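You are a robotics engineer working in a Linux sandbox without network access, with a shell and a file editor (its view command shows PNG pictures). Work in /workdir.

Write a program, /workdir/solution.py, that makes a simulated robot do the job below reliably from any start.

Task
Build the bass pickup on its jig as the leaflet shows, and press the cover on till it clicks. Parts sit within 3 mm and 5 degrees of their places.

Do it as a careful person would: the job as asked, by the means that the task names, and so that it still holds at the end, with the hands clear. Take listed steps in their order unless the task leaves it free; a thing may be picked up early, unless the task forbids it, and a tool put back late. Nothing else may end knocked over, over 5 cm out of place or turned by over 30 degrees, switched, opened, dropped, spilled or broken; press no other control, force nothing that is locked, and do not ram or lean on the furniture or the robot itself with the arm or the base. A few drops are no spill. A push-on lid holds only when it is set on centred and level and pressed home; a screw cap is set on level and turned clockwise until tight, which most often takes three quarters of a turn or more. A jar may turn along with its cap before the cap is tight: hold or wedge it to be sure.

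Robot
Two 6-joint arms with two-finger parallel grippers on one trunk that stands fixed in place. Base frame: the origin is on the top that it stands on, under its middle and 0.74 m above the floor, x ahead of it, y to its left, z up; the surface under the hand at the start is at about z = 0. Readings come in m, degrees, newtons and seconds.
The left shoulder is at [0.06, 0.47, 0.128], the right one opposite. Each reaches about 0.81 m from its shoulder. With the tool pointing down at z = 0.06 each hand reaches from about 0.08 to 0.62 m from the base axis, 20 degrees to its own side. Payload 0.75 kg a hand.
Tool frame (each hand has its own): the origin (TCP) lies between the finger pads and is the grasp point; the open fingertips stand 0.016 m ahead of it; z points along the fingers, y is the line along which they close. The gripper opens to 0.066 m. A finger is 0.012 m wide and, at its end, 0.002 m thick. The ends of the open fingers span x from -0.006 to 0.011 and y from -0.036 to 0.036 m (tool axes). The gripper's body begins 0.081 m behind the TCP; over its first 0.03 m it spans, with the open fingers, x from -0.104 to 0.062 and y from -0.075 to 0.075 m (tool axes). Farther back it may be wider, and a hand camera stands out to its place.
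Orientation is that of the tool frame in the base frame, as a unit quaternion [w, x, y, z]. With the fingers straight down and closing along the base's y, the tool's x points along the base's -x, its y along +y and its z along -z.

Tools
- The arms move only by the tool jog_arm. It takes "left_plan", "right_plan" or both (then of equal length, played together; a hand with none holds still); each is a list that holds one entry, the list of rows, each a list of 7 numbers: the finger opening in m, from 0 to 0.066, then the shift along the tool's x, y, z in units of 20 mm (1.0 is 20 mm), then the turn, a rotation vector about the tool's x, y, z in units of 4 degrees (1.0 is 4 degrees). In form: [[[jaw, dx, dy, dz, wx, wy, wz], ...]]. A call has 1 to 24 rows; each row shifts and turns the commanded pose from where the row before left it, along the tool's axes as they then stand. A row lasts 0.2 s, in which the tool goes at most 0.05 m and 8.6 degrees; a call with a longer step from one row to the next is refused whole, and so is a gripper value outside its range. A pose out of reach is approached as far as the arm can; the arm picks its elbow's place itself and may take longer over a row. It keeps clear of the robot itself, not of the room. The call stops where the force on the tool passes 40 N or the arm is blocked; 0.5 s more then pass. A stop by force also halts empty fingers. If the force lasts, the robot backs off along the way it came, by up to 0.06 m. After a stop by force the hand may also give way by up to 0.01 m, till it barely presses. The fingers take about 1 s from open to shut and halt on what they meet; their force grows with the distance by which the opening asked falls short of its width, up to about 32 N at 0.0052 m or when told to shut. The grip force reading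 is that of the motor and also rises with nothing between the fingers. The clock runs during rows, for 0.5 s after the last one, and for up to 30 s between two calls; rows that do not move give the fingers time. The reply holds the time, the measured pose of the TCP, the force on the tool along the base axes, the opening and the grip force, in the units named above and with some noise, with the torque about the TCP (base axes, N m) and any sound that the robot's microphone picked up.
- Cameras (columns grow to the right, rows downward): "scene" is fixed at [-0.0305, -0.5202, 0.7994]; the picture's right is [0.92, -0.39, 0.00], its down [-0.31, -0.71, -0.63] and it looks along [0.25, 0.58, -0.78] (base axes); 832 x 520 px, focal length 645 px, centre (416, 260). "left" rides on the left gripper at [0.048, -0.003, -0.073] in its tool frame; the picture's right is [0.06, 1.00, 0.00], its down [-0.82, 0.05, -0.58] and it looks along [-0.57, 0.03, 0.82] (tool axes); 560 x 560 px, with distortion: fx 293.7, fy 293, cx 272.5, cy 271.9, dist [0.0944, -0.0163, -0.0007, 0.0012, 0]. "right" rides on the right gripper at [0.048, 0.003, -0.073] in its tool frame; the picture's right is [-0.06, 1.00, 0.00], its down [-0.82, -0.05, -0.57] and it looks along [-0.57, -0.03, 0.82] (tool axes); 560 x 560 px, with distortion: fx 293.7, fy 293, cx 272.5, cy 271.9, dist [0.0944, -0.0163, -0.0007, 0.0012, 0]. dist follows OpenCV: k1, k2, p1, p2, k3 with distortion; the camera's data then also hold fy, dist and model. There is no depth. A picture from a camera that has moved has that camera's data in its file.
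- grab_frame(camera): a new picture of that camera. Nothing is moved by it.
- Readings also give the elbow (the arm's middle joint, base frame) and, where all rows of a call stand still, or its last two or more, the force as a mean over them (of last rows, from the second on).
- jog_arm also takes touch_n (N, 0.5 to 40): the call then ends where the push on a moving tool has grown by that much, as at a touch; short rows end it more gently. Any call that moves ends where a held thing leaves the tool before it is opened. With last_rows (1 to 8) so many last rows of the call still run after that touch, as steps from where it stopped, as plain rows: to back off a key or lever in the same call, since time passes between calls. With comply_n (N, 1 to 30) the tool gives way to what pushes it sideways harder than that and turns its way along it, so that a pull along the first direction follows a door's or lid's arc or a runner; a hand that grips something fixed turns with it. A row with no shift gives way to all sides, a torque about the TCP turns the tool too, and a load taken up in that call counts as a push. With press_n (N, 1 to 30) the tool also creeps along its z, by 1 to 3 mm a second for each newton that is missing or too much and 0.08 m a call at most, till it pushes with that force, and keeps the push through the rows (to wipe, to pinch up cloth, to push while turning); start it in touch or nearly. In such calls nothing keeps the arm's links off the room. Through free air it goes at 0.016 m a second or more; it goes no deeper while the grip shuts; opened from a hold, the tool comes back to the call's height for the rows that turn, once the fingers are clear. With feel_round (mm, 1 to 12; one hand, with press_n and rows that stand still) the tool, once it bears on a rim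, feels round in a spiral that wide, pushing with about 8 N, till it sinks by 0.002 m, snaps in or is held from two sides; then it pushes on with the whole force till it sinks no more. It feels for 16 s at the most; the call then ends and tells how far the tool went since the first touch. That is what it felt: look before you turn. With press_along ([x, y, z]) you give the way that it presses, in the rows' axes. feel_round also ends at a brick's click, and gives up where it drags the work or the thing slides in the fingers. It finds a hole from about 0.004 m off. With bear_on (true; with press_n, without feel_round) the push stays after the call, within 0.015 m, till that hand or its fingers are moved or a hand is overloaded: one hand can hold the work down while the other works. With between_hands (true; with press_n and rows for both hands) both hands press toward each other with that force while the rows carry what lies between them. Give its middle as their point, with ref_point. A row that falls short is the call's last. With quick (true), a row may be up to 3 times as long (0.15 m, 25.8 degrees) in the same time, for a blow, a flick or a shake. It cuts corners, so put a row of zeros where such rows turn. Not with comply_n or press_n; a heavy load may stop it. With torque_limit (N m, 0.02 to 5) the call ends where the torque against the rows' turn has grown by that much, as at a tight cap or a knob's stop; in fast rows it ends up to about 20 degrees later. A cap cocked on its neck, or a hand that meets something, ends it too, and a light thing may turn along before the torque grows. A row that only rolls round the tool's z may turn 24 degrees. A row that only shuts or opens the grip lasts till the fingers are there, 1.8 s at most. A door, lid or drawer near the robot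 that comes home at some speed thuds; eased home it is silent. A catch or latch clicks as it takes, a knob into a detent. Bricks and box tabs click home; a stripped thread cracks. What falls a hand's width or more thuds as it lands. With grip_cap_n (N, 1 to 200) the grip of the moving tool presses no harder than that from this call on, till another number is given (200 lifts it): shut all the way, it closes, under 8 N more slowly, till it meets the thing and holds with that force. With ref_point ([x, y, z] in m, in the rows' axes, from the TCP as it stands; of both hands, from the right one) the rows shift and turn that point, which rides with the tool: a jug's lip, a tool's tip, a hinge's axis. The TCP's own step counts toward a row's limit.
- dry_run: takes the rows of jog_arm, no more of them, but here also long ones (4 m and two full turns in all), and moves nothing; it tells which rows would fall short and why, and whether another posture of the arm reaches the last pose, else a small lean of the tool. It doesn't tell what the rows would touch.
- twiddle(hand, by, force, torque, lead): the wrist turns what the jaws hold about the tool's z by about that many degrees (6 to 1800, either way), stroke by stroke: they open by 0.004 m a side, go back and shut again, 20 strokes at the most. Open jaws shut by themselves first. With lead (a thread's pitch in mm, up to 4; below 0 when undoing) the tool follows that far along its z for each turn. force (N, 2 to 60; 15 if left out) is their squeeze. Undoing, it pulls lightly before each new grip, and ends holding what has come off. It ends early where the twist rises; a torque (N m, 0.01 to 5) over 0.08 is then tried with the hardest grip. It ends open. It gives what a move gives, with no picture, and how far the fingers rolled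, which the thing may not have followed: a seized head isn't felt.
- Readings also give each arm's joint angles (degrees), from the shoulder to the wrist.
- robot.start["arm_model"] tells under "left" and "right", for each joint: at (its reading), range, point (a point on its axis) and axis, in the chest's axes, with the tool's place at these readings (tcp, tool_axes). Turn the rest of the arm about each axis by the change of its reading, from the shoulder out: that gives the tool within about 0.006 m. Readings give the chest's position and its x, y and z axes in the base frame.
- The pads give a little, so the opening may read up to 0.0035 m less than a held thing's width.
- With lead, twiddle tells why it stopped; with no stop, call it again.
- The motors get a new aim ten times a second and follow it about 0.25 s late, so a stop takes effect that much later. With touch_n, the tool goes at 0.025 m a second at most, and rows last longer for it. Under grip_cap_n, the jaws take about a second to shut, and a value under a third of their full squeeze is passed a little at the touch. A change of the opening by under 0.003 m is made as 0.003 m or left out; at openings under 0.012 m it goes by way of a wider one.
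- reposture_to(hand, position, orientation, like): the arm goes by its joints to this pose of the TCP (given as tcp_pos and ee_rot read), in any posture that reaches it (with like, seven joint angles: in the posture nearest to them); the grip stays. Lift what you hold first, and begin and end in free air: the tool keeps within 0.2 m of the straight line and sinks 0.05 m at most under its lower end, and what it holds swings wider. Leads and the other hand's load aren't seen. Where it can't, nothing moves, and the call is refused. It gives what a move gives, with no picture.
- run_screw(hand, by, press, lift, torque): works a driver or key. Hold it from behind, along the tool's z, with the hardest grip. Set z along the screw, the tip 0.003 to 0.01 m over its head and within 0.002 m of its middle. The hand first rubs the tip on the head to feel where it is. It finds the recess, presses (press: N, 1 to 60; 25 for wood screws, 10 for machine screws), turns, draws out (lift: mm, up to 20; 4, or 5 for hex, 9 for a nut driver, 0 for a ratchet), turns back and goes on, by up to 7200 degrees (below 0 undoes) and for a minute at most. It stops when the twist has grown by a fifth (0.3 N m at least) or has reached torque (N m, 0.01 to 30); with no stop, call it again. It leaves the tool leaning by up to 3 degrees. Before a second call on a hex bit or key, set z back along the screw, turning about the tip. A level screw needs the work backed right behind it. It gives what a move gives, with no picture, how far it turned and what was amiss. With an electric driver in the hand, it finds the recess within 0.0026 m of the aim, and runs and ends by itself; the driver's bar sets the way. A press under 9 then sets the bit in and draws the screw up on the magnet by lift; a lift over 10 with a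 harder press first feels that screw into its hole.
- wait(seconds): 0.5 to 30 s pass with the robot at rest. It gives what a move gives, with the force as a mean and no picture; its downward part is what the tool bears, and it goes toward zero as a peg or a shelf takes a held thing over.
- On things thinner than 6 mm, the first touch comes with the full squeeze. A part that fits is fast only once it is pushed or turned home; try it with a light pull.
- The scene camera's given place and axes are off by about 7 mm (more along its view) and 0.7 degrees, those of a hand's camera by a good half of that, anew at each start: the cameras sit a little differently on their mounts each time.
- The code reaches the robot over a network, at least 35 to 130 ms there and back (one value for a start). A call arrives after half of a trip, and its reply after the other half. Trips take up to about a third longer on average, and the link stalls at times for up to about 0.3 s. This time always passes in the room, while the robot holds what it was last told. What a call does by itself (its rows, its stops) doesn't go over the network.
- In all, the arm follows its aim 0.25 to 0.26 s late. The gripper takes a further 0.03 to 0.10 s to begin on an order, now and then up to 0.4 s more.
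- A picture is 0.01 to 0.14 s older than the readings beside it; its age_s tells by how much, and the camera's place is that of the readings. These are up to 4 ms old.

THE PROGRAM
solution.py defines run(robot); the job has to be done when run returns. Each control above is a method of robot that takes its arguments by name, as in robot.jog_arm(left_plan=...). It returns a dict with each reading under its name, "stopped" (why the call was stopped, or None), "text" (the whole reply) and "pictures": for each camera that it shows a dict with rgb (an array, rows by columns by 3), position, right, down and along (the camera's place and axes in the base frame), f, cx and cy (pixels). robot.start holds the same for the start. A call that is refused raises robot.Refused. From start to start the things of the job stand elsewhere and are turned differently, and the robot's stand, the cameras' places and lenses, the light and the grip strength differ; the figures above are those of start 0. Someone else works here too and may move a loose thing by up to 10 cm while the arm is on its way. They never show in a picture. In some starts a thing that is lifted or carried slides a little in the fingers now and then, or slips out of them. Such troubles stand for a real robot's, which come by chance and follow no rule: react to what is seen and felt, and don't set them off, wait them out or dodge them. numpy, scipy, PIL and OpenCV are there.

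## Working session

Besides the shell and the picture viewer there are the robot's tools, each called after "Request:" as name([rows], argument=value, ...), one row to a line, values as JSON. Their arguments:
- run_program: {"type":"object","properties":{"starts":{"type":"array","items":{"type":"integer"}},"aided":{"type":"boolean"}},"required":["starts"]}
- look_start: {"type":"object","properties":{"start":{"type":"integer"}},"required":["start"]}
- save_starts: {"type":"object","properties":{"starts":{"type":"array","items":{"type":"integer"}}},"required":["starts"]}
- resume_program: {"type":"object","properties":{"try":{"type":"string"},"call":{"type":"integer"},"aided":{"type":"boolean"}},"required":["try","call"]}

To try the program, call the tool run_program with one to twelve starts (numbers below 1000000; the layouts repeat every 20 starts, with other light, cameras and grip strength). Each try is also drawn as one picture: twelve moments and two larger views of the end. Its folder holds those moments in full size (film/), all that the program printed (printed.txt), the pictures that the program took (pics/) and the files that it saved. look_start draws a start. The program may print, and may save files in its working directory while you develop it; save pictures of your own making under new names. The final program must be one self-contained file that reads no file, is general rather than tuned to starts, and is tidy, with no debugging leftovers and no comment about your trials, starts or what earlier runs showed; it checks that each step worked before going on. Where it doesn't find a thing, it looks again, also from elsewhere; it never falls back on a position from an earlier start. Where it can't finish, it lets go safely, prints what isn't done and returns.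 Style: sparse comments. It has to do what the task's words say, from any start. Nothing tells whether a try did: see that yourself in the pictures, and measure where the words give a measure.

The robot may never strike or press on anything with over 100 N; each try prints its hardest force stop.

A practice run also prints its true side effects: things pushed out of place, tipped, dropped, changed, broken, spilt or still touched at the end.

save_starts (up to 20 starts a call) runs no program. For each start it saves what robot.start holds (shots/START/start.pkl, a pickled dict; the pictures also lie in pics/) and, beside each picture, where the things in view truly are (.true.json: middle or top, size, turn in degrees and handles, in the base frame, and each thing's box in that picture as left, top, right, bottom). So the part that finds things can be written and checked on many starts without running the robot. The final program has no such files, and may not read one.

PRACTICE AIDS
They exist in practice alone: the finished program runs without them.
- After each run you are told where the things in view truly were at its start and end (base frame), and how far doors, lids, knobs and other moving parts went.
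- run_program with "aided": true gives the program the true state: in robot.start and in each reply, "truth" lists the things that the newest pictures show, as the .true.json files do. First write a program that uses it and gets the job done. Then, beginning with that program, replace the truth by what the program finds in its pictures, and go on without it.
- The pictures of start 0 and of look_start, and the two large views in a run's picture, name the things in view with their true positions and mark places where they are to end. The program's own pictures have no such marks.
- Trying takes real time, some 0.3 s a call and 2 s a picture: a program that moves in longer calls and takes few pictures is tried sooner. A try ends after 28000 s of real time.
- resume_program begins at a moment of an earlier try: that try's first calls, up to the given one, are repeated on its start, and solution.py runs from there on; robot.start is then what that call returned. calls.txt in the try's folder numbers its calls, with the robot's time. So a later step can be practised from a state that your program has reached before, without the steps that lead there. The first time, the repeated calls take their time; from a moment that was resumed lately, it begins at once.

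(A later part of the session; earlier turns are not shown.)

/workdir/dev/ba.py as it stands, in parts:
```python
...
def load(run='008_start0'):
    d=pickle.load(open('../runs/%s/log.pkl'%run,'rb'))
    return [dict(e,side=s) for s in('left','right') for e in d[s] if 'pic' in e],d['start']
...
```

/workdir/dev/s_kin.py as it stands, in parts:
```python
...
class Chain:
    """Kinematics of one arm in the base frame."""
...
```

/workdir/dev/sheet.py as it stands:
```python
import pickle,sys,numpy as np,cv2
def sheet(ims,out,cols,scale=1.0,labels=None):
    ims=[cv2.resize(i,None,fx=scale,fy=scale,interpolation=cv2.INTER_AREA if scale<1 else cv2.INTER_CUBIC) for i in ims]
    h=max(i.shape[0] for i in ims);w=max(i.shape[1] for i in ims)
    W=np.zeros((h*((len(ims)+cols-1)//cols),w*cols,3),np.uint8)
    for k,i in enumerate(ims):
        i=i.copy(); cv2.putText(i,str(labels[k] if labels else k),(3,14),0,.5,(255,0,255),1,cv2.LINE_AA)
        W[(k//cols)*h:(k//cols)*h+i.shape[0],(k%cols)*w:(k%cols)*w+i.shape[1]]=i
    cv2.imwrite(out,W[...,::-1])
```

```bash
cd /workdir/dev; cat dbg.py build.py rv.py vis.py; ls /workdir /workdir/dev /workdir/runs /workdir/shots/0 /workdir/shots/0/pics
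```

```text
import numpy as np, cv2, pickle
np.set_printoptions(suppress=True, linewidth=200, precision=2)
DEG = np.array([1, 1, 1, 57.3, 57.3, 57.3])
DB = dict(moves=[], views=[], text=[], t=0.0)
def log(*a):
    s = "%6.1f " % DB["t"] + " ".join("%.2f" % x if isinstance(x, (float, np.floating)) else str(x) for x in a)
    DB["text"].append(s)
    if DB.get("echo"): print(s)
    else:
        with open("dbg.txt", "a") as f: f.write(s + "\n")
def note_move(arm, tag):
    r = arm.reply; DB["t"] = r.get("time", 0)
    DB["moves"].append(dict(side=arm.side, t=DB["t"], q=arm.q.copy(), cmd=arm.command.copy(), synced=arm.synced, tag=tag, width=arm.width, jaw=arm.jaw, force=r.get(arm.side + "_force"), mean=r.get(arm.side + "_mean force")))
    extra = [k for k in r if not k.startswith(("left", "right", "chest")) and k not in ("stopped", "time", "text", "pictures", "truth", "stops so far")]
    if extra: log("   reply:", [(k, r[k]) for k in extra])
def note_picture(arm, view):
    view.name = "v%d" % len(DB["views"])
    DB["views"].append(dict(side=arm.side, q=arm.q.copy(), width=arm.width, f=view.f, c=view.c, t=DB["t"], mount=arm.mount.copy(), T=None, items=[], jpg=cv2.imencode(".jpg", view.rgb, [1, 97, cv2.IMWRITE_JPEG_SAMPLING_FACTOR, cv2.IMWRITE_JPEG_SAMPLING_FACTOR_444])[1]))
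    view.note = DB["views"][-1]
def note_pose(view):
    view.note["T"] = view.T.copy(); view.note["free"] = cv2.imencode(".png", view.free)[1]
def note_item(view, name, T):
    if hasattr(view, "note"): view.note["items"].append((name, T.copy()))
def dump():
    pickle.dump(DB, open("db.pkl", "wb"))
import sys,re
final='--final' in sys.argv
files=[a for a in sys.argv[1:] if not a.startswith('--')]
head=[];body=[]
for f in ['s_geo.py']+([] if final else ['dbg.py'])+['s_fit.py','s_shapes.py','s_kin.py','s_cal.py','s_arm.py']+files:
    part=[]
    for l in open('/workdir/dev/'+f).read().split('\n'):
        if re.match(r'from (s_\w+|dbg) import',l): continue
        if final and l.rstrip().endswith('#DBG'): continue
        part.append(l)
    body.append('\n'.join(part).strip('\n'))
open('/workdir/solution.py','w').write('\n\n\n'.join(body)+'\n')
"""view loader for db.pkl"""
from s_arm import *
import s_shapes as SH, glob, sys
from sheet import sheet
from vis import draw, rectify
def rundir(n): return sorted(glob.glob('/workdir/runs/%03d_*'%n))[0]
def loaddb(n): return pickle.load(open(rundir(n)+'/db.pkl','rb'))
def view(d,i):
    n=d['views'][i]; v=View(dict(rgb=cv2.imdecode(n['jpg'],1),f=n['f'],cx=n['c'][0],cy=n['c'][1],right=[1,0,0],down=[0,1,0],along=[0,0,1],position=[0,0,0]))
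    if n['T'] is not None: v.T=n['T']; v.free=cv2.imdecode(n['free'],0)
    v.n=n; v.name='v%d'%i; v.mount=n['mount']; return v
def show(d,ids,cols=3,S=1,crop=None,over=True,out='/workdir/dev/a.png'):
    ims=[]
    for i in ids:
        v=view(d,i); im=draw(v,[(getattr(SH,k),T) for k,T in v.n['items']] if over else [],S)
        if crop: im=im[int(crop[2]*S):int(crop[3]*S),int(crop[0]*S):int(crop[1]*S)]
        ims.append(im)
    sheet(ims,out,cols,labels=list(ids))
if __name__=='__main__':
    a=sys.argv; o=dict(x.split('=') for x in a[2:] if '=' in x)
    show(loaddb(int(a[1])),[int(x) for x in a[2:] if '=' not in x],int(o.get('c',3)),float(o.get('s',1)),eval(o.get('crop','None')),int(o.get('o',1)))
from s_fit import *
from sheet import sheet
import pickle
np.set_printoptions(suppress=True,linewidth=200,precision=2)
def draw(view,items,S=2,blockers=()):
    im=cv2.resize(view.rgb,None,fx=S,fy=S,interpolation=cv2.INTER_CUBIC)
    for shape,T in items:
        e=Edges(view,shape,T,3.0,blockers)
        if not e.count: continue
        for p,a in zip(e.uv,e.agreement()):
            cv2.circle(im,(int(((p[0]+.5)*S-.5)*16),int(((p[1]+.5)*S-.5)*16)),int(16*max(0.7,S*.4)),(0,255,0) if a>.4 else (255,0,255),-1,cv2.LINE_AA,4)
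    return im
def rectify(view,x0,x1,y0,y1,z,s,grid=10):
    X,Y=np.meshgrid(np.arange(x0,x1,1/s),np.arange(y0,y1,1/s),indexing='ij')
    uv=view.project(np.dstack([X,Y,0*X+z])).astype(np.float32)
    im=cv2.remap(view.rgb,uv[...,0],uv[...,1],cv2.INTER_CUBIC)
    if grid:
        for x in range(int(np.ceil(x0/grid))*grid,int(x1),grid):
            for y in range(int(np.ceil(y0/grid))*grid,int(y1),grid): cv2.circle(im,(int((y-y0)*s),int((x-x0)*s)),1,(0,0,255),-1)
            cv2.putText(im,str(x),(0,int((x-x0)*s)+4),0,.35,(0,0,255))
        for y in range(int(np.ceil(y0/grid/2))*grid*2,int(y1),grid*2): cv2.putText(im,str(y),(int((y-y0)*s)-10,im.shape[0]-4),0,.35,(0,0,255))
    return im
def darkmask(v):
    m=(v.img.max(2)<70).astype(np.uint8); n,l=cv2.connectedComponents(cv2.morphologyEx(m,cv2.MORPH_OPEN,np.ones((5,5),np.uint8)))
    f=np.isin(l,[x for x in set(l[500:520,20:60].ravel())|set(l[500:520,500:540].ravel()) if x]); f[:190]=0
    v.free[cv2.dilate(f.astype(np.uint8),np.ones((9,9),np.uint8))>0]=0
/workdir:
dev
pics
runs
shots
solution.py
start0

/workdir/dev:
a.png
an1.py
b.png
ba.pkl
ba.py
base0.py
base1.py
build.py
dbg.py
g1.py
g10.py
g2.py
g3.py
g4.py
g5.py
g6.py
g7.py
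g8.py
g9.py
kin0.py
m0.png
m1.png
m2.png
mont.py
poses.pkl
rv.py
s_arm.py
s_cal.py
s_fit.py
s_geo.py
s_kin.py
s_shapes.py
sheet.py
shp.py
v_cal.py
v_fit.py
v_geo.py
v_kin.py
vis.py
x1.py
x2.py
x_base.py

/workdir/runs:
002_start0
003_start0
004_start0
005_start0
006_start0
007_start0
008_start0
009_start0
010_start0
011_start0

/workdir/shots/0:
pics
start.pkl

/workdir/shots/0/pics:
000_left.json
000_left.png
000_left.true.json
000_right.json
000_right.png
000_right.true.json
000_scene.json
000_scene.png
000_scene.true.json
```

View /workdir/start0/pics/000_scene.png

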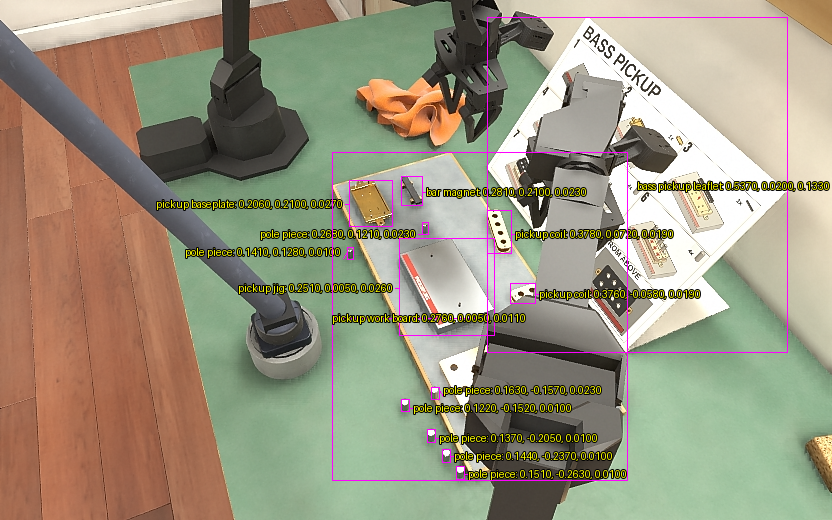

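```bash
cd /workdir; cat shots/0/pics/000_scene.true.json | head -c 2500; echo; cat dev/sheet.py; cat runs/011_start0/dbg.txt | tail -60
```

```text
{"time_s": 0.0, "things": [{"name": "pickup baseplate", "centre": [0.206, 0.21, 0.027], "size": [0.112, 0.045, 0.013], "yaw": -90.0, "tilt": 0, "foot_top_z": [0.021, 0.034], "box": [349, 180, 392, 226]}, {"name": "bar magnet", "centre": [0.281, 0.21, 0.023], "size": [0.068, 0.011, 0.005], "yaw": -90.0, "tilt": 0, "foot_top_z": [0.021, 0.026], "box": [401, 176, 422, 205]}, {"name": "pickup coil", "centre": [0.376, -0.058, 0.019], "size": [0.084, 0.022, 0.012], "yaw": 179.0, "tilt": 0, "foot_top_z": [0.013, 0.025], "box": [510, 283, 535, 303]}, {"name": "pickup coil", "centre": [0.378, 0.072, 0.019], "size": [0.084, 0.022, 0.012], "yaw": 77.0, "tilt": 0, "foot_top_z": [0.013, 0.025], "box": [487, 210, 511, 253]}, {"name": "pole piece", "centre": [0.122, -0.152, 0.01], "size": [0.01, 0.01, 0.02], "yaw": -111.0, "tilt": 0, "foot_top_z": [0.0, 0.02], "box": [401, 399, 409, 411]}, {"name": "pole piece", "centre": [0.163, -0.157, 0.023], "size": [0.01, 0.01, 0.02], "yaw": 128.0, "tilt": 0, "foot_top_z": [0.013, 0.033], "box": [431, 387, 439, 399]}, {"name": "pole piece", "centre": [0.268, 0.121, 0.023], "size": [0.01, 0.01, 0.02], "yaw": -24.0, "tilt": 0, "foot_top_z": [0.013, 0.033], "box": [422, 222, 428, 234]}, {"name": "pole piece", "centre": [0.151, -0.263, 0.01], "size": [0.01, 0.01, 0.02], "yaw": 145.0, "tilt": 0, "foot_top_z": [0.0, 0.02], "box": [456, 466, 464, 479]}, {"name": "pole piece", "centre": [0.141, 0.128, 0.01], "size": [0.01, 0.01, 0.02], "yaw": -85.0, "tilt": 0, "foot_top_z": [0.0, 0.02], "box": [347, 247, 353, 259]}, {"name": "pole piece", "centre": [0.137, -0.205, 0.01], "size": [0.01, 0.01, 0.02], "yaw": -171.0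, "tilt": 0, "foot_top_z": [0.0, 0.02], "box": [427, 429, 435, 442]}, {"name": "pole piece", "centre": [0.277, -0.137, 0.023], "size": [0.01, 0.01, 0.02], "yaw": 17.0, "tilt": 0, "foot_top_z": [0.013, 0.033]}, {"name": "pole piece", "centre": [0.144, -0.237, 0.01], "size": [0.01, 0.01, 0.02], "yaw": 33.0, "tilt": 0, "foot_top_z": [0.0, 0.02], "box": [442, 449, 450, 462]}, {"name": "pickup cover", "centre": [0.345, -0.233, 0.023], "size": [0.093, 0.051, 0.019], "yaw": -2.0, "tilt": 0, "foot_top_z": [0.013, 0.032]}, {"name": "pickup jig", "centre": [0.251, 0.005, 0.026], "size": [0.15, 0.09, 0.025], "yaw": -90.0, "tilt": 0, "foot_top_z": [0.013, 0.038], "box": [399, 238, 494, 335]}, {"name": "pickup work board", "centre": [0.276, 0.005, 0.011], "size": [0.56, 0.23, 0.021], "yaw": -90.0, "tilt": 0, "foot_top_z": [0.0, 0.021], "box": [33
import pickle,sys,numpy as np,cv2
def sheet(ims,out,cols,scale=1.0,labels=None):
    ims=[cv2.resize(i,None,fx=scale,fy=scale,interpolation=cv2.INTER_AREA if scale<1 else cv2.INTER_CUBIC) for i in ims]
    h=max(i.shape[0] for i in ims);w=max(i.shape[1] for i in ims)
    W=np.zeros((h*((len(ims)+cols-1)//cols),w*cols,3),np.uint8)
    for k,i in enumerate(ims):
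        i=i.copy(); cv2.putText(i,str(labels[k] if labels else k),(3,14),0,.5,(255,0,255),1,cv2.LINE_AA)
        W[(k//cols)*h:(k//cols)*h+i.shape[0],(k%cols)*w:(k%cols)*w+i.shape[1]]=i
    cv2.imwrite(out,W[...,::-1])
  89.4 width 20.50
  92.3   look left v15 0.57 225 [ 0.52  0.6  -0.64 -0.11 -0.02 -0.09]
  92.3   see COIL 0.91 201 [-1.1   0.21 -0.15 -0.11  0.6  -0.  ]
  94.7   look left v16 0.81 286 [-0.11 -0.3   0.01 -0.02  0.05 -0.01]
  94.7   see COIL 0.69 201 [ 0.11  0.07  0.19  0.19 -0.44  0.  ]
  94.7   see PLATE 0.82 118 [ 0.27  0.11 -0.13 -0.05  0.02  0.05]
  95.8    settle [-0.09 -0.63 -1.3 ] [-0.09  0.02  0.21]
  97.4 push [ 0.   -0.07  1.05 -0.06 -0.01  0.25] [0.3, -0.8, 0.7]
  97.4   look left v17 0.77 261 [ 0.2  -0.36  0.19  0.01 -0.   -0.13]
  97.4   see COIL 0.69 201 [ 0.14 -0.03 -0.07 -0.04 -0.62  0.07]
  97.4 in hand [ 0.48 -0.16  1.16]
  98.7 open [ 0.33  0.08  0.42 -0.03 -0.06  0.12] [0.8, 1.7, 1.0]
 101.5   look left v18 0.79 615 [-0.03 -0.26  0.04  0.09  0.08 -0.08]
 101.5   see COIL 0.72 232 [ 0.12 -0.35  0.17 -0.16  0.22 -0.01]
 104.2   look left v19 0.76 687 [ 0.97  0.22  0.25 -0.05  0.12 -0.02]
 104.2   see POLE 0.64 40 [ 1.01  1.14 -0.06 -0.01  0.04 -0.  ]
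 105.8    settle [0.63 0.97 0.28] [-0.3  -0.12  0.25]
 107.2    settle [ 1.05 -0.5   1.44] [-0.16 -0.16  0.22]
 108.4    settle [ 0.97 -0.53  1.03] [-0.31 -0.17 -0.19]
 109.1    settle [-0.12  0.9  -0.82] [ 0.34  0.17 -0.19]
 110.3 width 7.90
 112.7   look left v20 0.75 206 [ 0.41  0.27 -0.04 -0.07  0.05  0.03]
 112.7   see POLE 0.98 9 [ 0.18  0.03  0.06 -0.1   0.03  0.  ]
 115.9   look left v21 0.79 253 [-0.06 -0.35  0.53  0.01  0.1  -0.03]
 115.9   see POLE 0.96 9 [ 0.05  0.1  -0.25  0.23  0.04 -0.  ]
 115.9   see COIL 0.66 125 [ 0.02 -0.05  0.05 -0.01 -0.01 -0.03]
 117.3    settle [1.21 0.29 2.93] [-0.4  -0.32  0.14]
 118.0    settle [0.25 0.13 1.99] [-0.32 -0.08 -0.02]
 118.8    settle [0.   0.52 2.07] [ 0.01  0.09 -0.01]
 119.6    settle [ 0.2  -0.01  0.06] [-0.15  0.09 -0.02]
 122.3 push [-0.68 -0.3   8.8  -0.49  0.07 -0.18] [0.6, -1.5, 2.0]
 122.3   look left v22 0.78 229 [ 0.14 -0.15  0.5   0.03 -0.   -0.02]
 122.3   see POLE 0.99 9 [-0.01 -0.05  0.02  0.04 -0.06  0.  ]
 122.3 in hand [-0.43 -0.16  8.85]
 123.7 open [-0.38  0.02  8.54 -0.39 -0.11 -0.18] [-0.5, 1.7, 1.0]
 126.4   look left v23 0.77 548 [ 0.06 -0.29 -0.1   0.14  0.02 -0.11]
 126.4   see POLE 0.83 20 [-0.51  0.11 -0.49  0.17 -0.13 -0.  ]
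 130.2   look left v24 0.61 588 [-0.76 -1.46 -1.69 -0.2   0.06 -0.04]
 130.2   see POLE 0.60 40 [-0.03  0.86 -0.05  0.    0.05 -0.  ]
 131.3    settle [ 0.86 -0.34  1.58] [-0.17  0.08  0.08]
 132.7    settle [ 0.84 -0.18  0.8 ] [-0.04  0.04  0.12]
 134.1 width 8.00
 136.8   look left v25 0.60 243 [-0.72 -0.21 -0.24  0.01  0.07 -0.03]
 136.8   see POLE 0.77 9 [-0.57  0.38 -0.47  0.03 -0.42 -0.  ]
 140.1   look left v26 0.82 276 [ 0.1  -0.18  0.27  0.01  0.07 -0.07]
 140.1   see POLE 0.95 9 [-0.02  0.04 -0.39  0.52  0.01 -0.01]
 140.1   see COIL 0.65 157 [-0.27  0.52 -0.04 -0.03 -0.01 -0.32]
 141.3    settle [ 1.33 -0.69  2.67] [-0.25 -0.08  0.4 ]
 142.2    settle [ 0.94 -0.68  0.56] [-0.25 -0.09 -0.02]
 143.0    settle [ 0.75 -0.07 -0.54] [-0.25 -0.09 -0.1 ]
 143.9    settle [ 0.64 -0.03 -0.45] [-0.09 -0.09 -0.1 ]
 162.5    reply: [('the left tool went since the first touch', [0.0005, -0.0013, 0.0])]
 162.5 felt [ 0.34 -2.67  6.19 -1.53 -0.56  0.05] [-4.9, 11.1, 11.3]
 162.5 
 162.5   look left v27 0.81 233 [ 0.36 -0.05  0.27 -0.04  0.05 -0.08]
 162.5   see POLE 0.99 9 [-0.05 -0.1   0.03  0.08 -0.04  0.  ]
 162.5 in hand [ 0.58 -2.67  6.24]
 163.8 open [ 0.2  -3.97  6.41 -1.98 -0.5  -0.12] [-2.4, 4.9, 11.6]
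 167.3   look left v28 0.78 594 [-0.1  -0.4  -0.07  0.14  0.08 -0.05]
 167.3   see POLE 0.81 20 [ 0.38 -1.32  0.13  0.7   0.17 -0.01]
```

```bash
cd /workdir/dev; cat > lay.py <<'EOF'
import json,glob,numpy as np,cv2
def things(s):
    out=[]
    for f in sorted(glob.glob('/workdir/shots/%d/pics/000_*.true.json'%s)):
        for t in json.load(open(f))['things']:
            if not any(o['name']==t['name'] and np.allclose(o['centre'],t['centre'],atol=1e-4) for o in out): out.append(t)
    return out
if __name__=='__main__':
    from sheet import sheet
    ims=[]
    for s in range(20):
        T=things(s); im=np.full((330,480,3),255,np.uint8); k=0.48
        P=lambda x,y:(int(240-y*k),int(300-x*k))
        for t in T:
            c=np.array(t['centre'])*1000; sz=np.array(t['size'])*1000; a=np.radians(t['yaw']); n=t['name']
            R=np.array([[np.cos(a),-np.sin(a)],[np.sin(a),np.cos(a)]])
            pts=np.array([P(*(c[:2]+R@(sz[:2]/2*[i,j]))) for i,j in((1,1),(1,-1),(-1,-1),(-1,1))])
            col={'pole piece':(0,0,255),'pickup coil':(200,120,0),'pickup cover':(0,0,0)}.get(n,(150,150,150))
            if t['tilt']>5: col=(255,0,0)
            cv2.polylines(im,[pts],True,col,1)
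        for y in(470,-470): cv2.circle(im,P(60,y),30,(0,160,0),1)
        cv2.circle(im,P(0,0),3,(0,160,0),1)
        ims.append(im)
        print(s,sum(t['name']=='pole piece' for t in T),sum(t['name']=='pickup coil' for t in T),sum(t['name']=='pickup cover' for t in T),sorted({t['name'] for t in T if not t['name'].startswith(('pickup','pole','bar','bass'))}))
    sheet(ims[:12],'a.png',4); sheet(ims[12:],'b.png',4,labels=list(range(12,20)))
EOF
python lay.py
```

```text
0 8 2 1 []
1 8 2 1 []
2 8 2 1 []
3 8 2 1 []
4 8 2 1 []Traceback (most recent call last):
  File "/workdir/dev/lay.py", line 15, in <module>
    c=np.array(t['centre'])*1000; sz=np.array(t['size'])*1000; a=np.radians(t['yaw']); n=t['name']
                                              ~^^^^^^^^
KeyError: 'size'
```

View /workdir/dev/a.png

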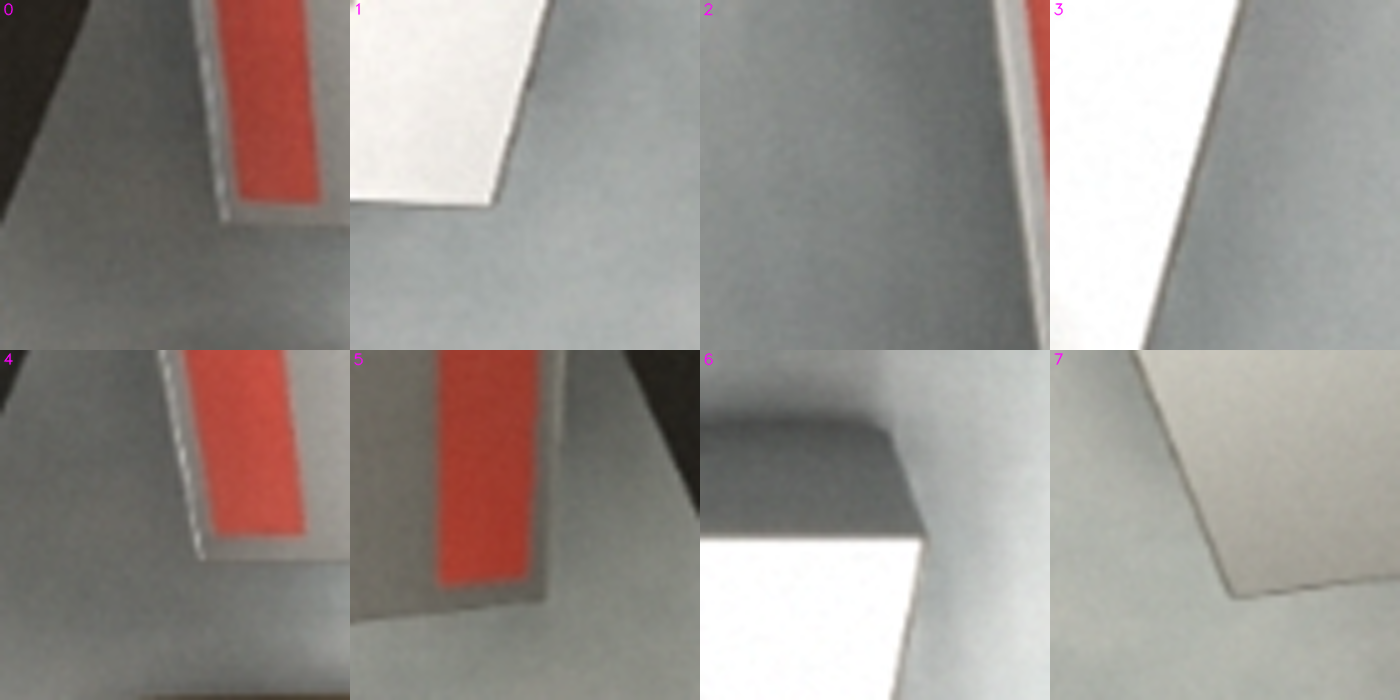

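View /workdir/dev/b.png

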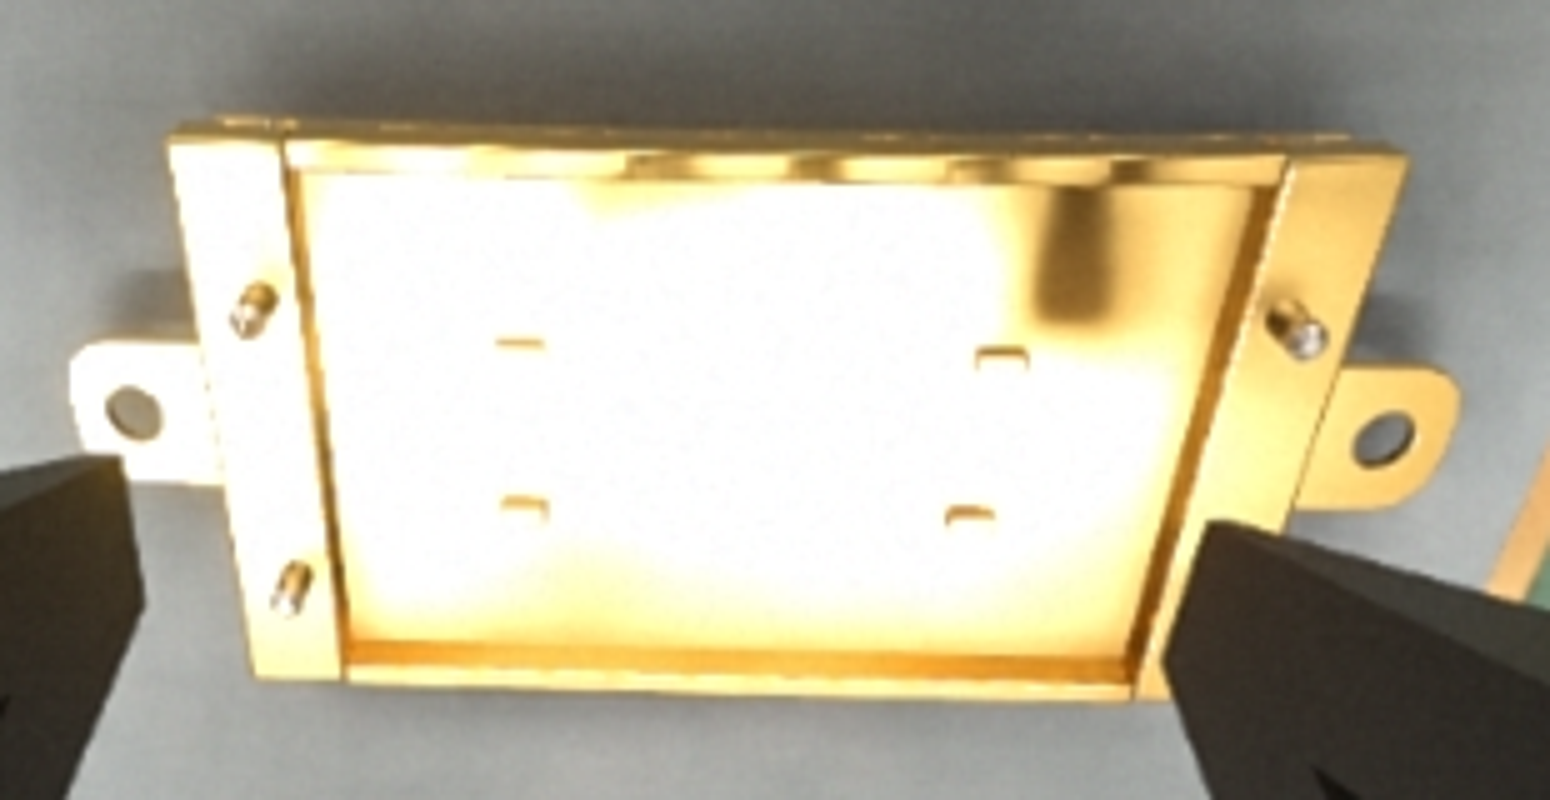

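```bash
cd /workdir/dev; python - <<'EOF'
from lay import *
for s in range(20):
    for t in things(s):
        if 'size' not in t or 'yaw' not in t: print(s,t)
EOF
sed -i "s/        for t in T:/        for t in [t for t in T if 'size' in t and 'yaw' in t]:/" lay.py; python lay.py
```

```text
5 {'name': 'flannel', 'centre': [0.315, 0.383, 0.02], 'corners': [[0.238, 0.464, 0.018], [0.32, 0.259, 0.014], [0.429, 0.344, 0.026], [0.385, 0.48, 0.001]], 'top_z': 0.056, 'own_corners': [[0.31, 0.486, 0.001], [0.249, 0.376, 0.002], [0.32, 0.259, 0.014], [0.385, 0.48, 0.001]], 'lies_open': 0.3, 'box': [8, -29, 286, 154]}
6 {'name': 'flannel', 'centre': [0.365, 0.333, 0.02], 'corners': [[0.288, 0.414, 0.018], [0.37, 0.209, 0.014], [0.479, 0.294, 0.026], [0.435, 0.43, 0.001]], 'top_z': 0.056, 'own_corners': [[0.36, 0.436, 0.001], [0.299, 0.326, 0.002], [0.37, 0.209, 0.014], [0.435, 0.43, 0.001]], 'lies_open': 0.3, 'box': [457, 174, 566, 263]}
9 {'name': 'flannel', 'centre': [0.265, 0.383, 0.02], 'corners': [[0.188, 0.464, 0.018], [0.27, 0.259, 0.014], [0.379, 0.344, 0.026], [0.335, 0.48, 0.001]], 'top_z': 0.056, 'own_corners': [[0.26, 0.486, 0.001], [0.199, 0.376, 0.002], [0.27, 0.259, 0.014], [0.335, 0.48, 0.001]], 'lies_open': 0.3, 'box': [-9, -30, 298, 132]}
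10 {'name': 'flannel', 'centre': [0.365, 0.433, 0.02], 'corners': [[0.288, 0.514, 0.018], [0.37, 0.309, 0.014], [0.479, 0.394, 0.026], [0.435, 0.53, 0.001]], 'top_z': 0.056, 'own_corners': [[0.36, 0.536, 0.001], [0.299, 0.426, 0.002], [0.37, 0.309, 0.014], [0.435, 0.53, 0.001]], 'lies_open': 0.3, 'box': [78, -25, 365, 222]}
12 {'name': 'flannel', 'centre': [0.315, 0.333, 0.02], 'corners': [[0.238, 0.414, 0.018], [0.32, 0.209, 0.014], [0.429, 0.294, 0.026], [0.385, 0.43, 0.001]], 'top_z': 0.056, 'own_corners': [[0.31, 0.436, 0.001], [0.249, 0.326, 0.002], [0.32, 0.209, 0.014], [0.385, 0.43, 0.001]], 'lies_open': 0.3, 'box': [-30, -31, 241, 177]}
14 {'name': 'flannel', 'centre': [0.315, 0.383, 0.02], 'corners': [[0.238, 0.464, 0.018], [0.32, 0.259, 0.014], [0.429, 0.344, 0.026], [0.385, 0.48, 0.001]], 'top_z': 0.056, 'own_corners': [[0.31, 0.486, 0.001], [0.249, 0.376, 0.002], [0.32, 0.259, 0.014], [0.385, 0.48, 0.001]], 'lies_open': 0.3, 'box': [48, -26, 321, 155]}
0 8 2 1 []
1 8 2 1 []
2 8 2 1 []
3 8 2 1 []
4 8 2 1 []
5 8 2 1 ['flannel', 'glue bottle']
6 7 2 1 ['flannel']
7 8 2 1 []
8 8 2 1 []
9 8 2 1 ['flannel', 'glue bottle']
10 8 2 1 ['art brush', 'flannel', 'sanding block']
11 8 2 1 []
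12 8 2 1 ['flannel', 'glue bottle']
13 7 2 1 ['sanding block']
14 8 2 1 ['flannel', 'glue bottle', 'sanding block']
15 8 2 1 []
16 8 2 1 []
17 8 2 1 []
18 8 2 1 []
19 8 2 1 []
```

View /workdir/dev/a.png

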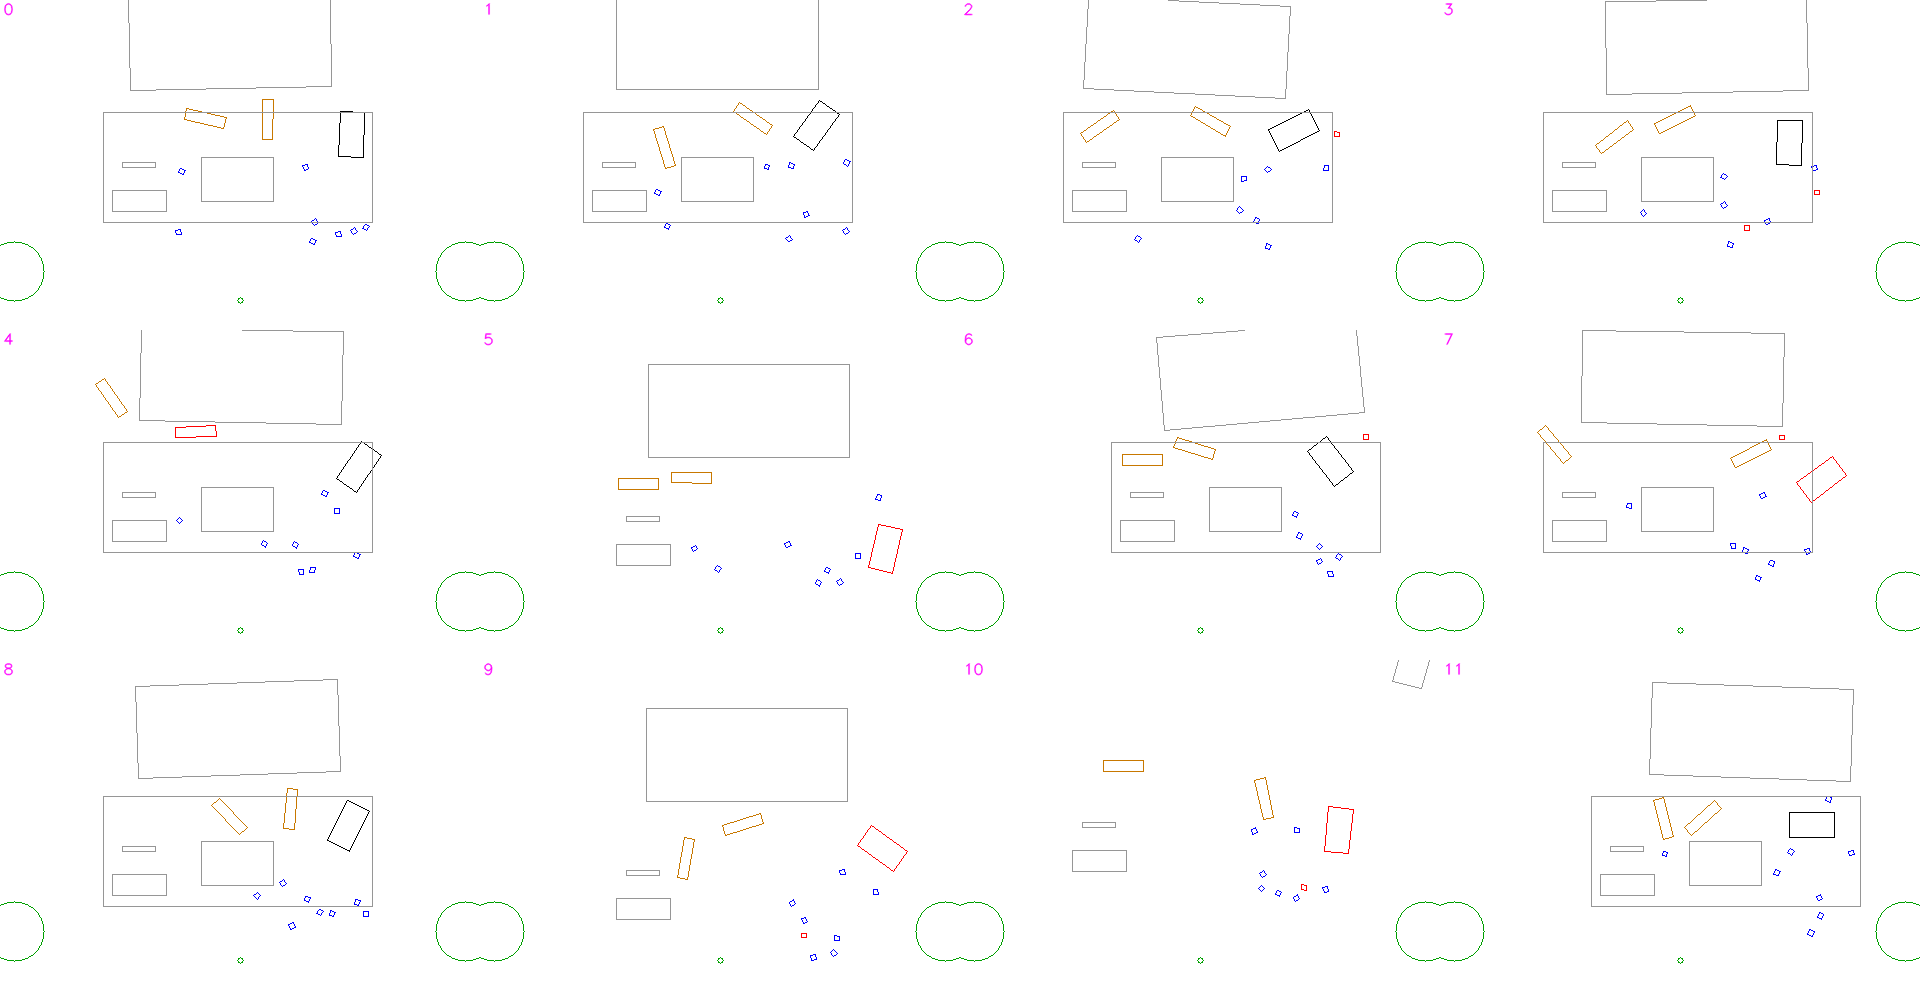

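View /workdir/dev/b.png

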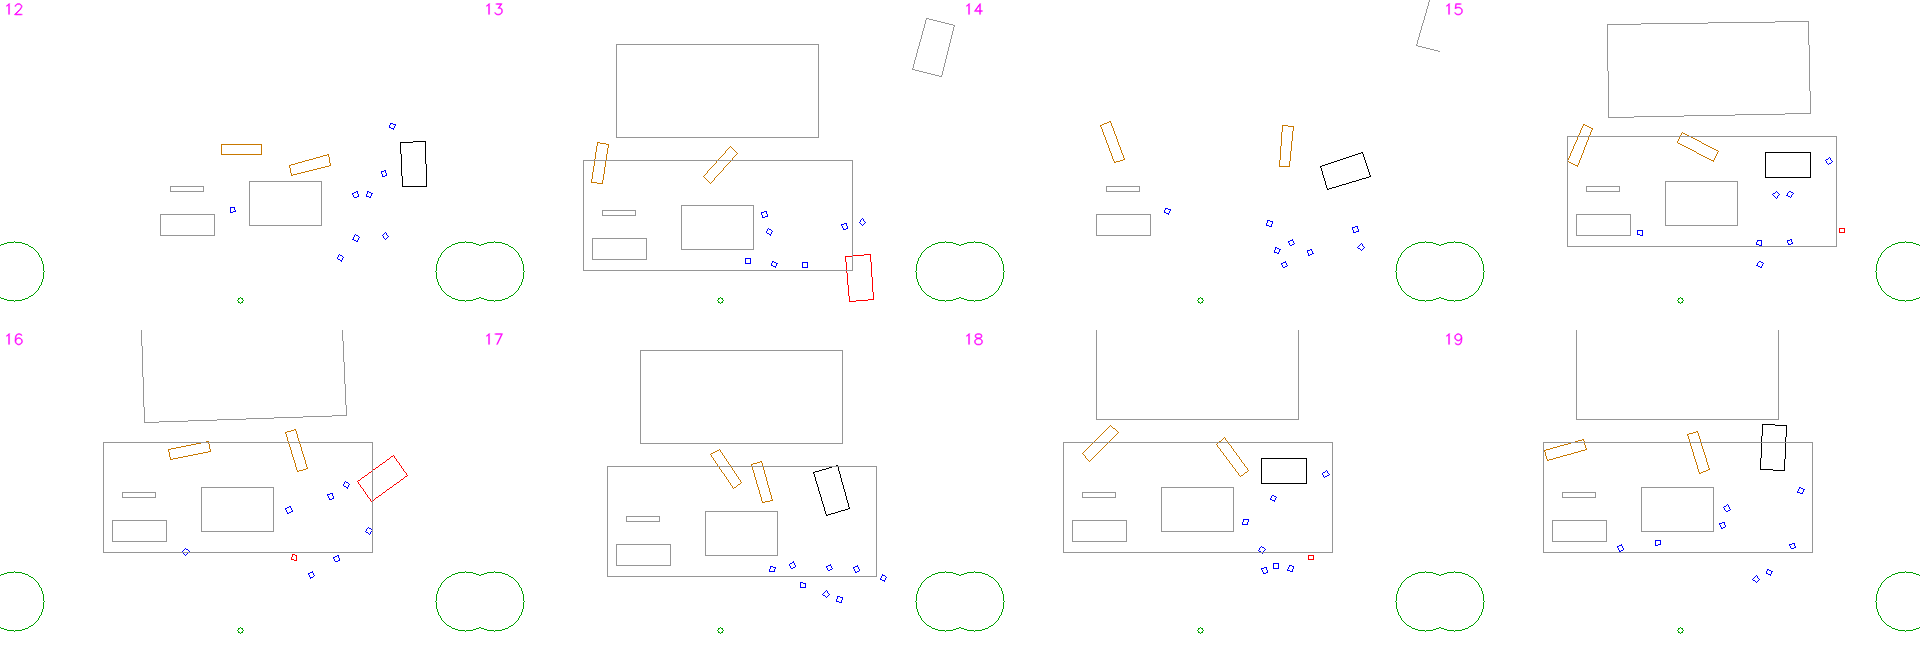

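```bash
cd /workdir/dev; python - <<'EOF'
from lay import *
from s_arm import *
import pickle
for s in range(20):
    T=things(s); p=[t for t in T if t['name']=='pickup baseplate'][0]; j=np.array(p['centre'])*1000-[-45,205,0]; j[2]=0
    st=pickle.load(open('/workdir/shots/%d/start.pkl'%s,'rb'))
    print(s,j[:2],'L',st['left_tcp_pos'],'R',st['right_tcp_pos'],'cam',np.round(st['pictures']['scene']['position'],2))
    for t in T:
        if t.get('tilt',0)>3: print('     ',t['name'],np.array(t['centre'])*1000-j,t['yaw'],t['tilt'],t['foot_top_z'])
        if s in(5,10) and t['name'] in('glue bottle','art brush','sanding block'): print('     ',t['name'],np.array(t['centre'])*1000-j,t['size'],t['foot_top_z'])
c=Chain(st,'left'); print(np.degrees(c.range),c.wrist,c.points,c.axes,np.degrees(c.zero))
c=Chain(st,'right'); print(np.degrees(c.range),c.axes,np.degrees(c.zero))
EOF
```

```text
0 [251.   5.] L [0.3278, 0.1313, 0.2254] R [0.3298, -0.1221, 0.2247] cam [-0.03 -0.52  0.8 ]
1 [251.   5.] L [0.3368, 0.1045, 0.2242] R [0.3559, -0.2182, 0.2261] cam [-0.17  0.07  0.96]
2 [251.   5.] L [0.3197, 0.1507, 0.2695] R [0.3366, -0.1023, 0.2242] cam [-0.31  0.61  0.47]
      pole piece [  94. -291.    5.] -1.0 90 [-0.002, 0.011]
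3 [251.   5.] L [0.2862, 0.0388, 0.2679] R [0.3117, -0.1662, 0.2833] cam [-0.35 -0.6   0.44]
      pole piece [ -27. -290.    5.] 180.0 90 [-0.002, 0.011]
      pole piece [-101. -144.    5.] -91.0 90 [-0.001, 0.01]
4 [251.   5.] L [0.3293, 0.1276, 0.2249] R [0.3159, -0.1568, 0.226] cam [-0.32  0.65  0.49]
      pickup coil [162.  87.  11.] 92.0 90 [0.0, 0.022]
5 [201. -45.] L [0.3962, 0.4688, 0.2951] R [0.3172, -0.3627, 0.3015] cam [-0.34  0.53  0.87]
      pickup cover [ -32. -299.   18.] -13.0 15 [0.0, 0.036]
      glue bottle [385. 730.  88.] [0.066, 0.042, 0.175] [0.0, 0.175]
6 [251. -95.] L [0.2874, 0.0138, 0.2237] R [0.3028, -0.2893, 0.344] cam [-0.05 -0.53  0.85]
      pole piece [ 151. -251.    5.] -88.0 90 [-0.001, 0.01]
7 [251.   5.] L [0.3452, 0.0704, 0.2237] R [0.4261, -0.3334, 0.226] cam [-0.12 -0.48  0.87]
      pole piece [ 150. -217.    5.] -89.0 90 [-0.001, 0.01]
      pickup cover [  63. -300.   19.] 127.0 11 [0.0, 0.038]
8 [201.   5.] L [0.3487, 0.0533, 0.2236] R [0.3203, -0.269, 0.2817] cam [-0.27  0.5   0.69]
9 [151. -45.] L [0.3947, 0.4715, 0.2023] R [0.2627, -0.3252, 0.3551] cam [-0.24 -0.61  0.81]
      pole piece [-100. -130.    5.] -90.0 90 [-0.002, 0.011]
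      pickup cover [  81. -294.   20.] 54.0 12 [0.0, 0.04]
10 [251.   5.] L [0.3952, 0.4696, 0.2431] R [0.3948, -0.4169, 0.2504] cam [-0.34  0.54  0.8 ]
      pole piece [-100. -222.    5.] 86.0 90 [-0.001, 0.01]
      pickup cover [  19. -294.   18.] -6.0 18 [0.0, 0.037]
      art brush [ 378. -615.  125.] 5.0 95 [0.013, 0.236]
      art brush [ 378. -615.  125.] [0.225, 0.009, 0.01] [0.013, 0.236]
      sanding block [ 375. -450.   15.] [0.11, 0.062, 0.03] [0.0, 0.03]
11 [201. -95.] L [0.3513, 0.0342, 0.224] R [0.3234, -0.3348, 0.2271] cam [-0.09  0.51  0.69]
12 [201. -95.] L [0.3944, 0.4688, 0.2023] R [0.2572, -0.3915, 0.3222] cam [-0.14  0.28  1.06]
13 [151.   5.] L [0.2889, -0.0002, 0.2265] R [0.2843, -0.3077, 0.3425] cam [-0.18 -0.54  0.8 ]
      pickup cover [-105. -296.   17.] -176.0 11 [0.0, 0.034]
14 [201. -45.] L [0.3959, 0.472, 0.2777] R [0.3891, -0.388, 0.2842] cam [-0.21  0.5   0.93]
15 [201. -45.] L [0.3508, 0.0376, 0.2257] R [0.3071, -0.1733, 0.2499] cam [-0.33 -0.59  0.66]
      pole piece [ -56. -293.    5.] 0.0 90 [-0.001, 0.01]
16 [251.   5.] L [0.3504, 0.0439, 0.2237] R [0.2751, -0.2228, 0.3133] cam [-0.31 -0.55  0.64]
      pole piece [-100. -118.    5.] 82.0 90 [-0.002, 0.011]
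      pickup cover [  65. -302.   19.] 125.0 10 [0.0, 0.037]
17 [201. -45.] L [0.3514, 0.0329, 0.221] R [0.3368, -0.3354, 0.2573] cam [-0.11  0.57  0.65]
18 [251.   5.] L [0.3418, 0.0902, 0.2546] R [0.3627, -0.2065, 0.2256] cam [-0.27  0.5   0.64]
      pole piece [-100. -236.    5.] 90.0 90 [-0.001, 0.01]
19 [251.   5.] L [0.3243, 0.1394, 0.225] R [0.3296, -0.1229, 0.2254] cam [-0.09 -0.18  0.94]
[[-175.  175.]
 [-104.   70.]
 [   2.  178.]
 [-175.  175.]
 [-105.  126.]
 [-175.  175.]] [  -0.09    0.06 -199.75] [[ 59.9 470.   80.1]
 [ 59.9 470.  128.1]
 [140.1 369.8 405.8]
 [264.8 213.9 418.5]
 [327.1 136.  424.8]
 [325.5 137.7 320.1]] [[ 0.    0.   -1.  ]
 [ 0.78  0.62  0.  ]
 [ 0.78  0.62  0.  ]
 [-0.62  0.78 -0.06]
 [ 0.78  0.62 -0.  ]
 [ 0.01 -0.02  1.  ]] [51.34 13.58 72.77  0.06 94.93 51.04]
[[-175.  175.]
 [-104.   70.]
 [   2.  178.]
 [-175.  175.]
 [-105.  126.]
 [-175.  175.]] [[ 0.    0.    1.  ]
 [-0.79  0.61  0.  ]
 [-0.79  0.61  0.  ]
 [ 0.61  0.79  0.09]
 [-0.79  0.61  0.  ]
 [-0.01 -0.01 -1.  ]] [52.09 16.99 67.72  0.1  96.4  51.44]
```

```bash
cd /workdir/dev; python - <<'EOF'
from lay import *
from sheet import sheet
ims=[];lab=[]
for s in range(20):
    for cam in ('left','right','scene'):
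        for t in json.load(open('/workdir/shots/%d/pics/000_%s.true.json'%(s,cam)))['things']:
            if t.get('tilt',0)>45 and 'box' in t:
                im=cv2.imread('/workdir/shots/%d/pics/000_%s.png'%(s,cam))[...,::-1]; b=t['box']; c=((b[0]+b[2])/2,(b[1]+b[3])/2)
                r=60 if 'coil' in t['name'] else 25
                ims.append(cv2.resize(cv2.getRectSubPix(np.ascontiguousarray(im),(2*r,2*r),c),(200,200),interpolation=cv2.INTER_CUBIC)); lab.append('%d%s'%(s,cam[0]))
sheet(ims,'a.png',7,labels=lab)
EOF
```

```text
(no output)
```

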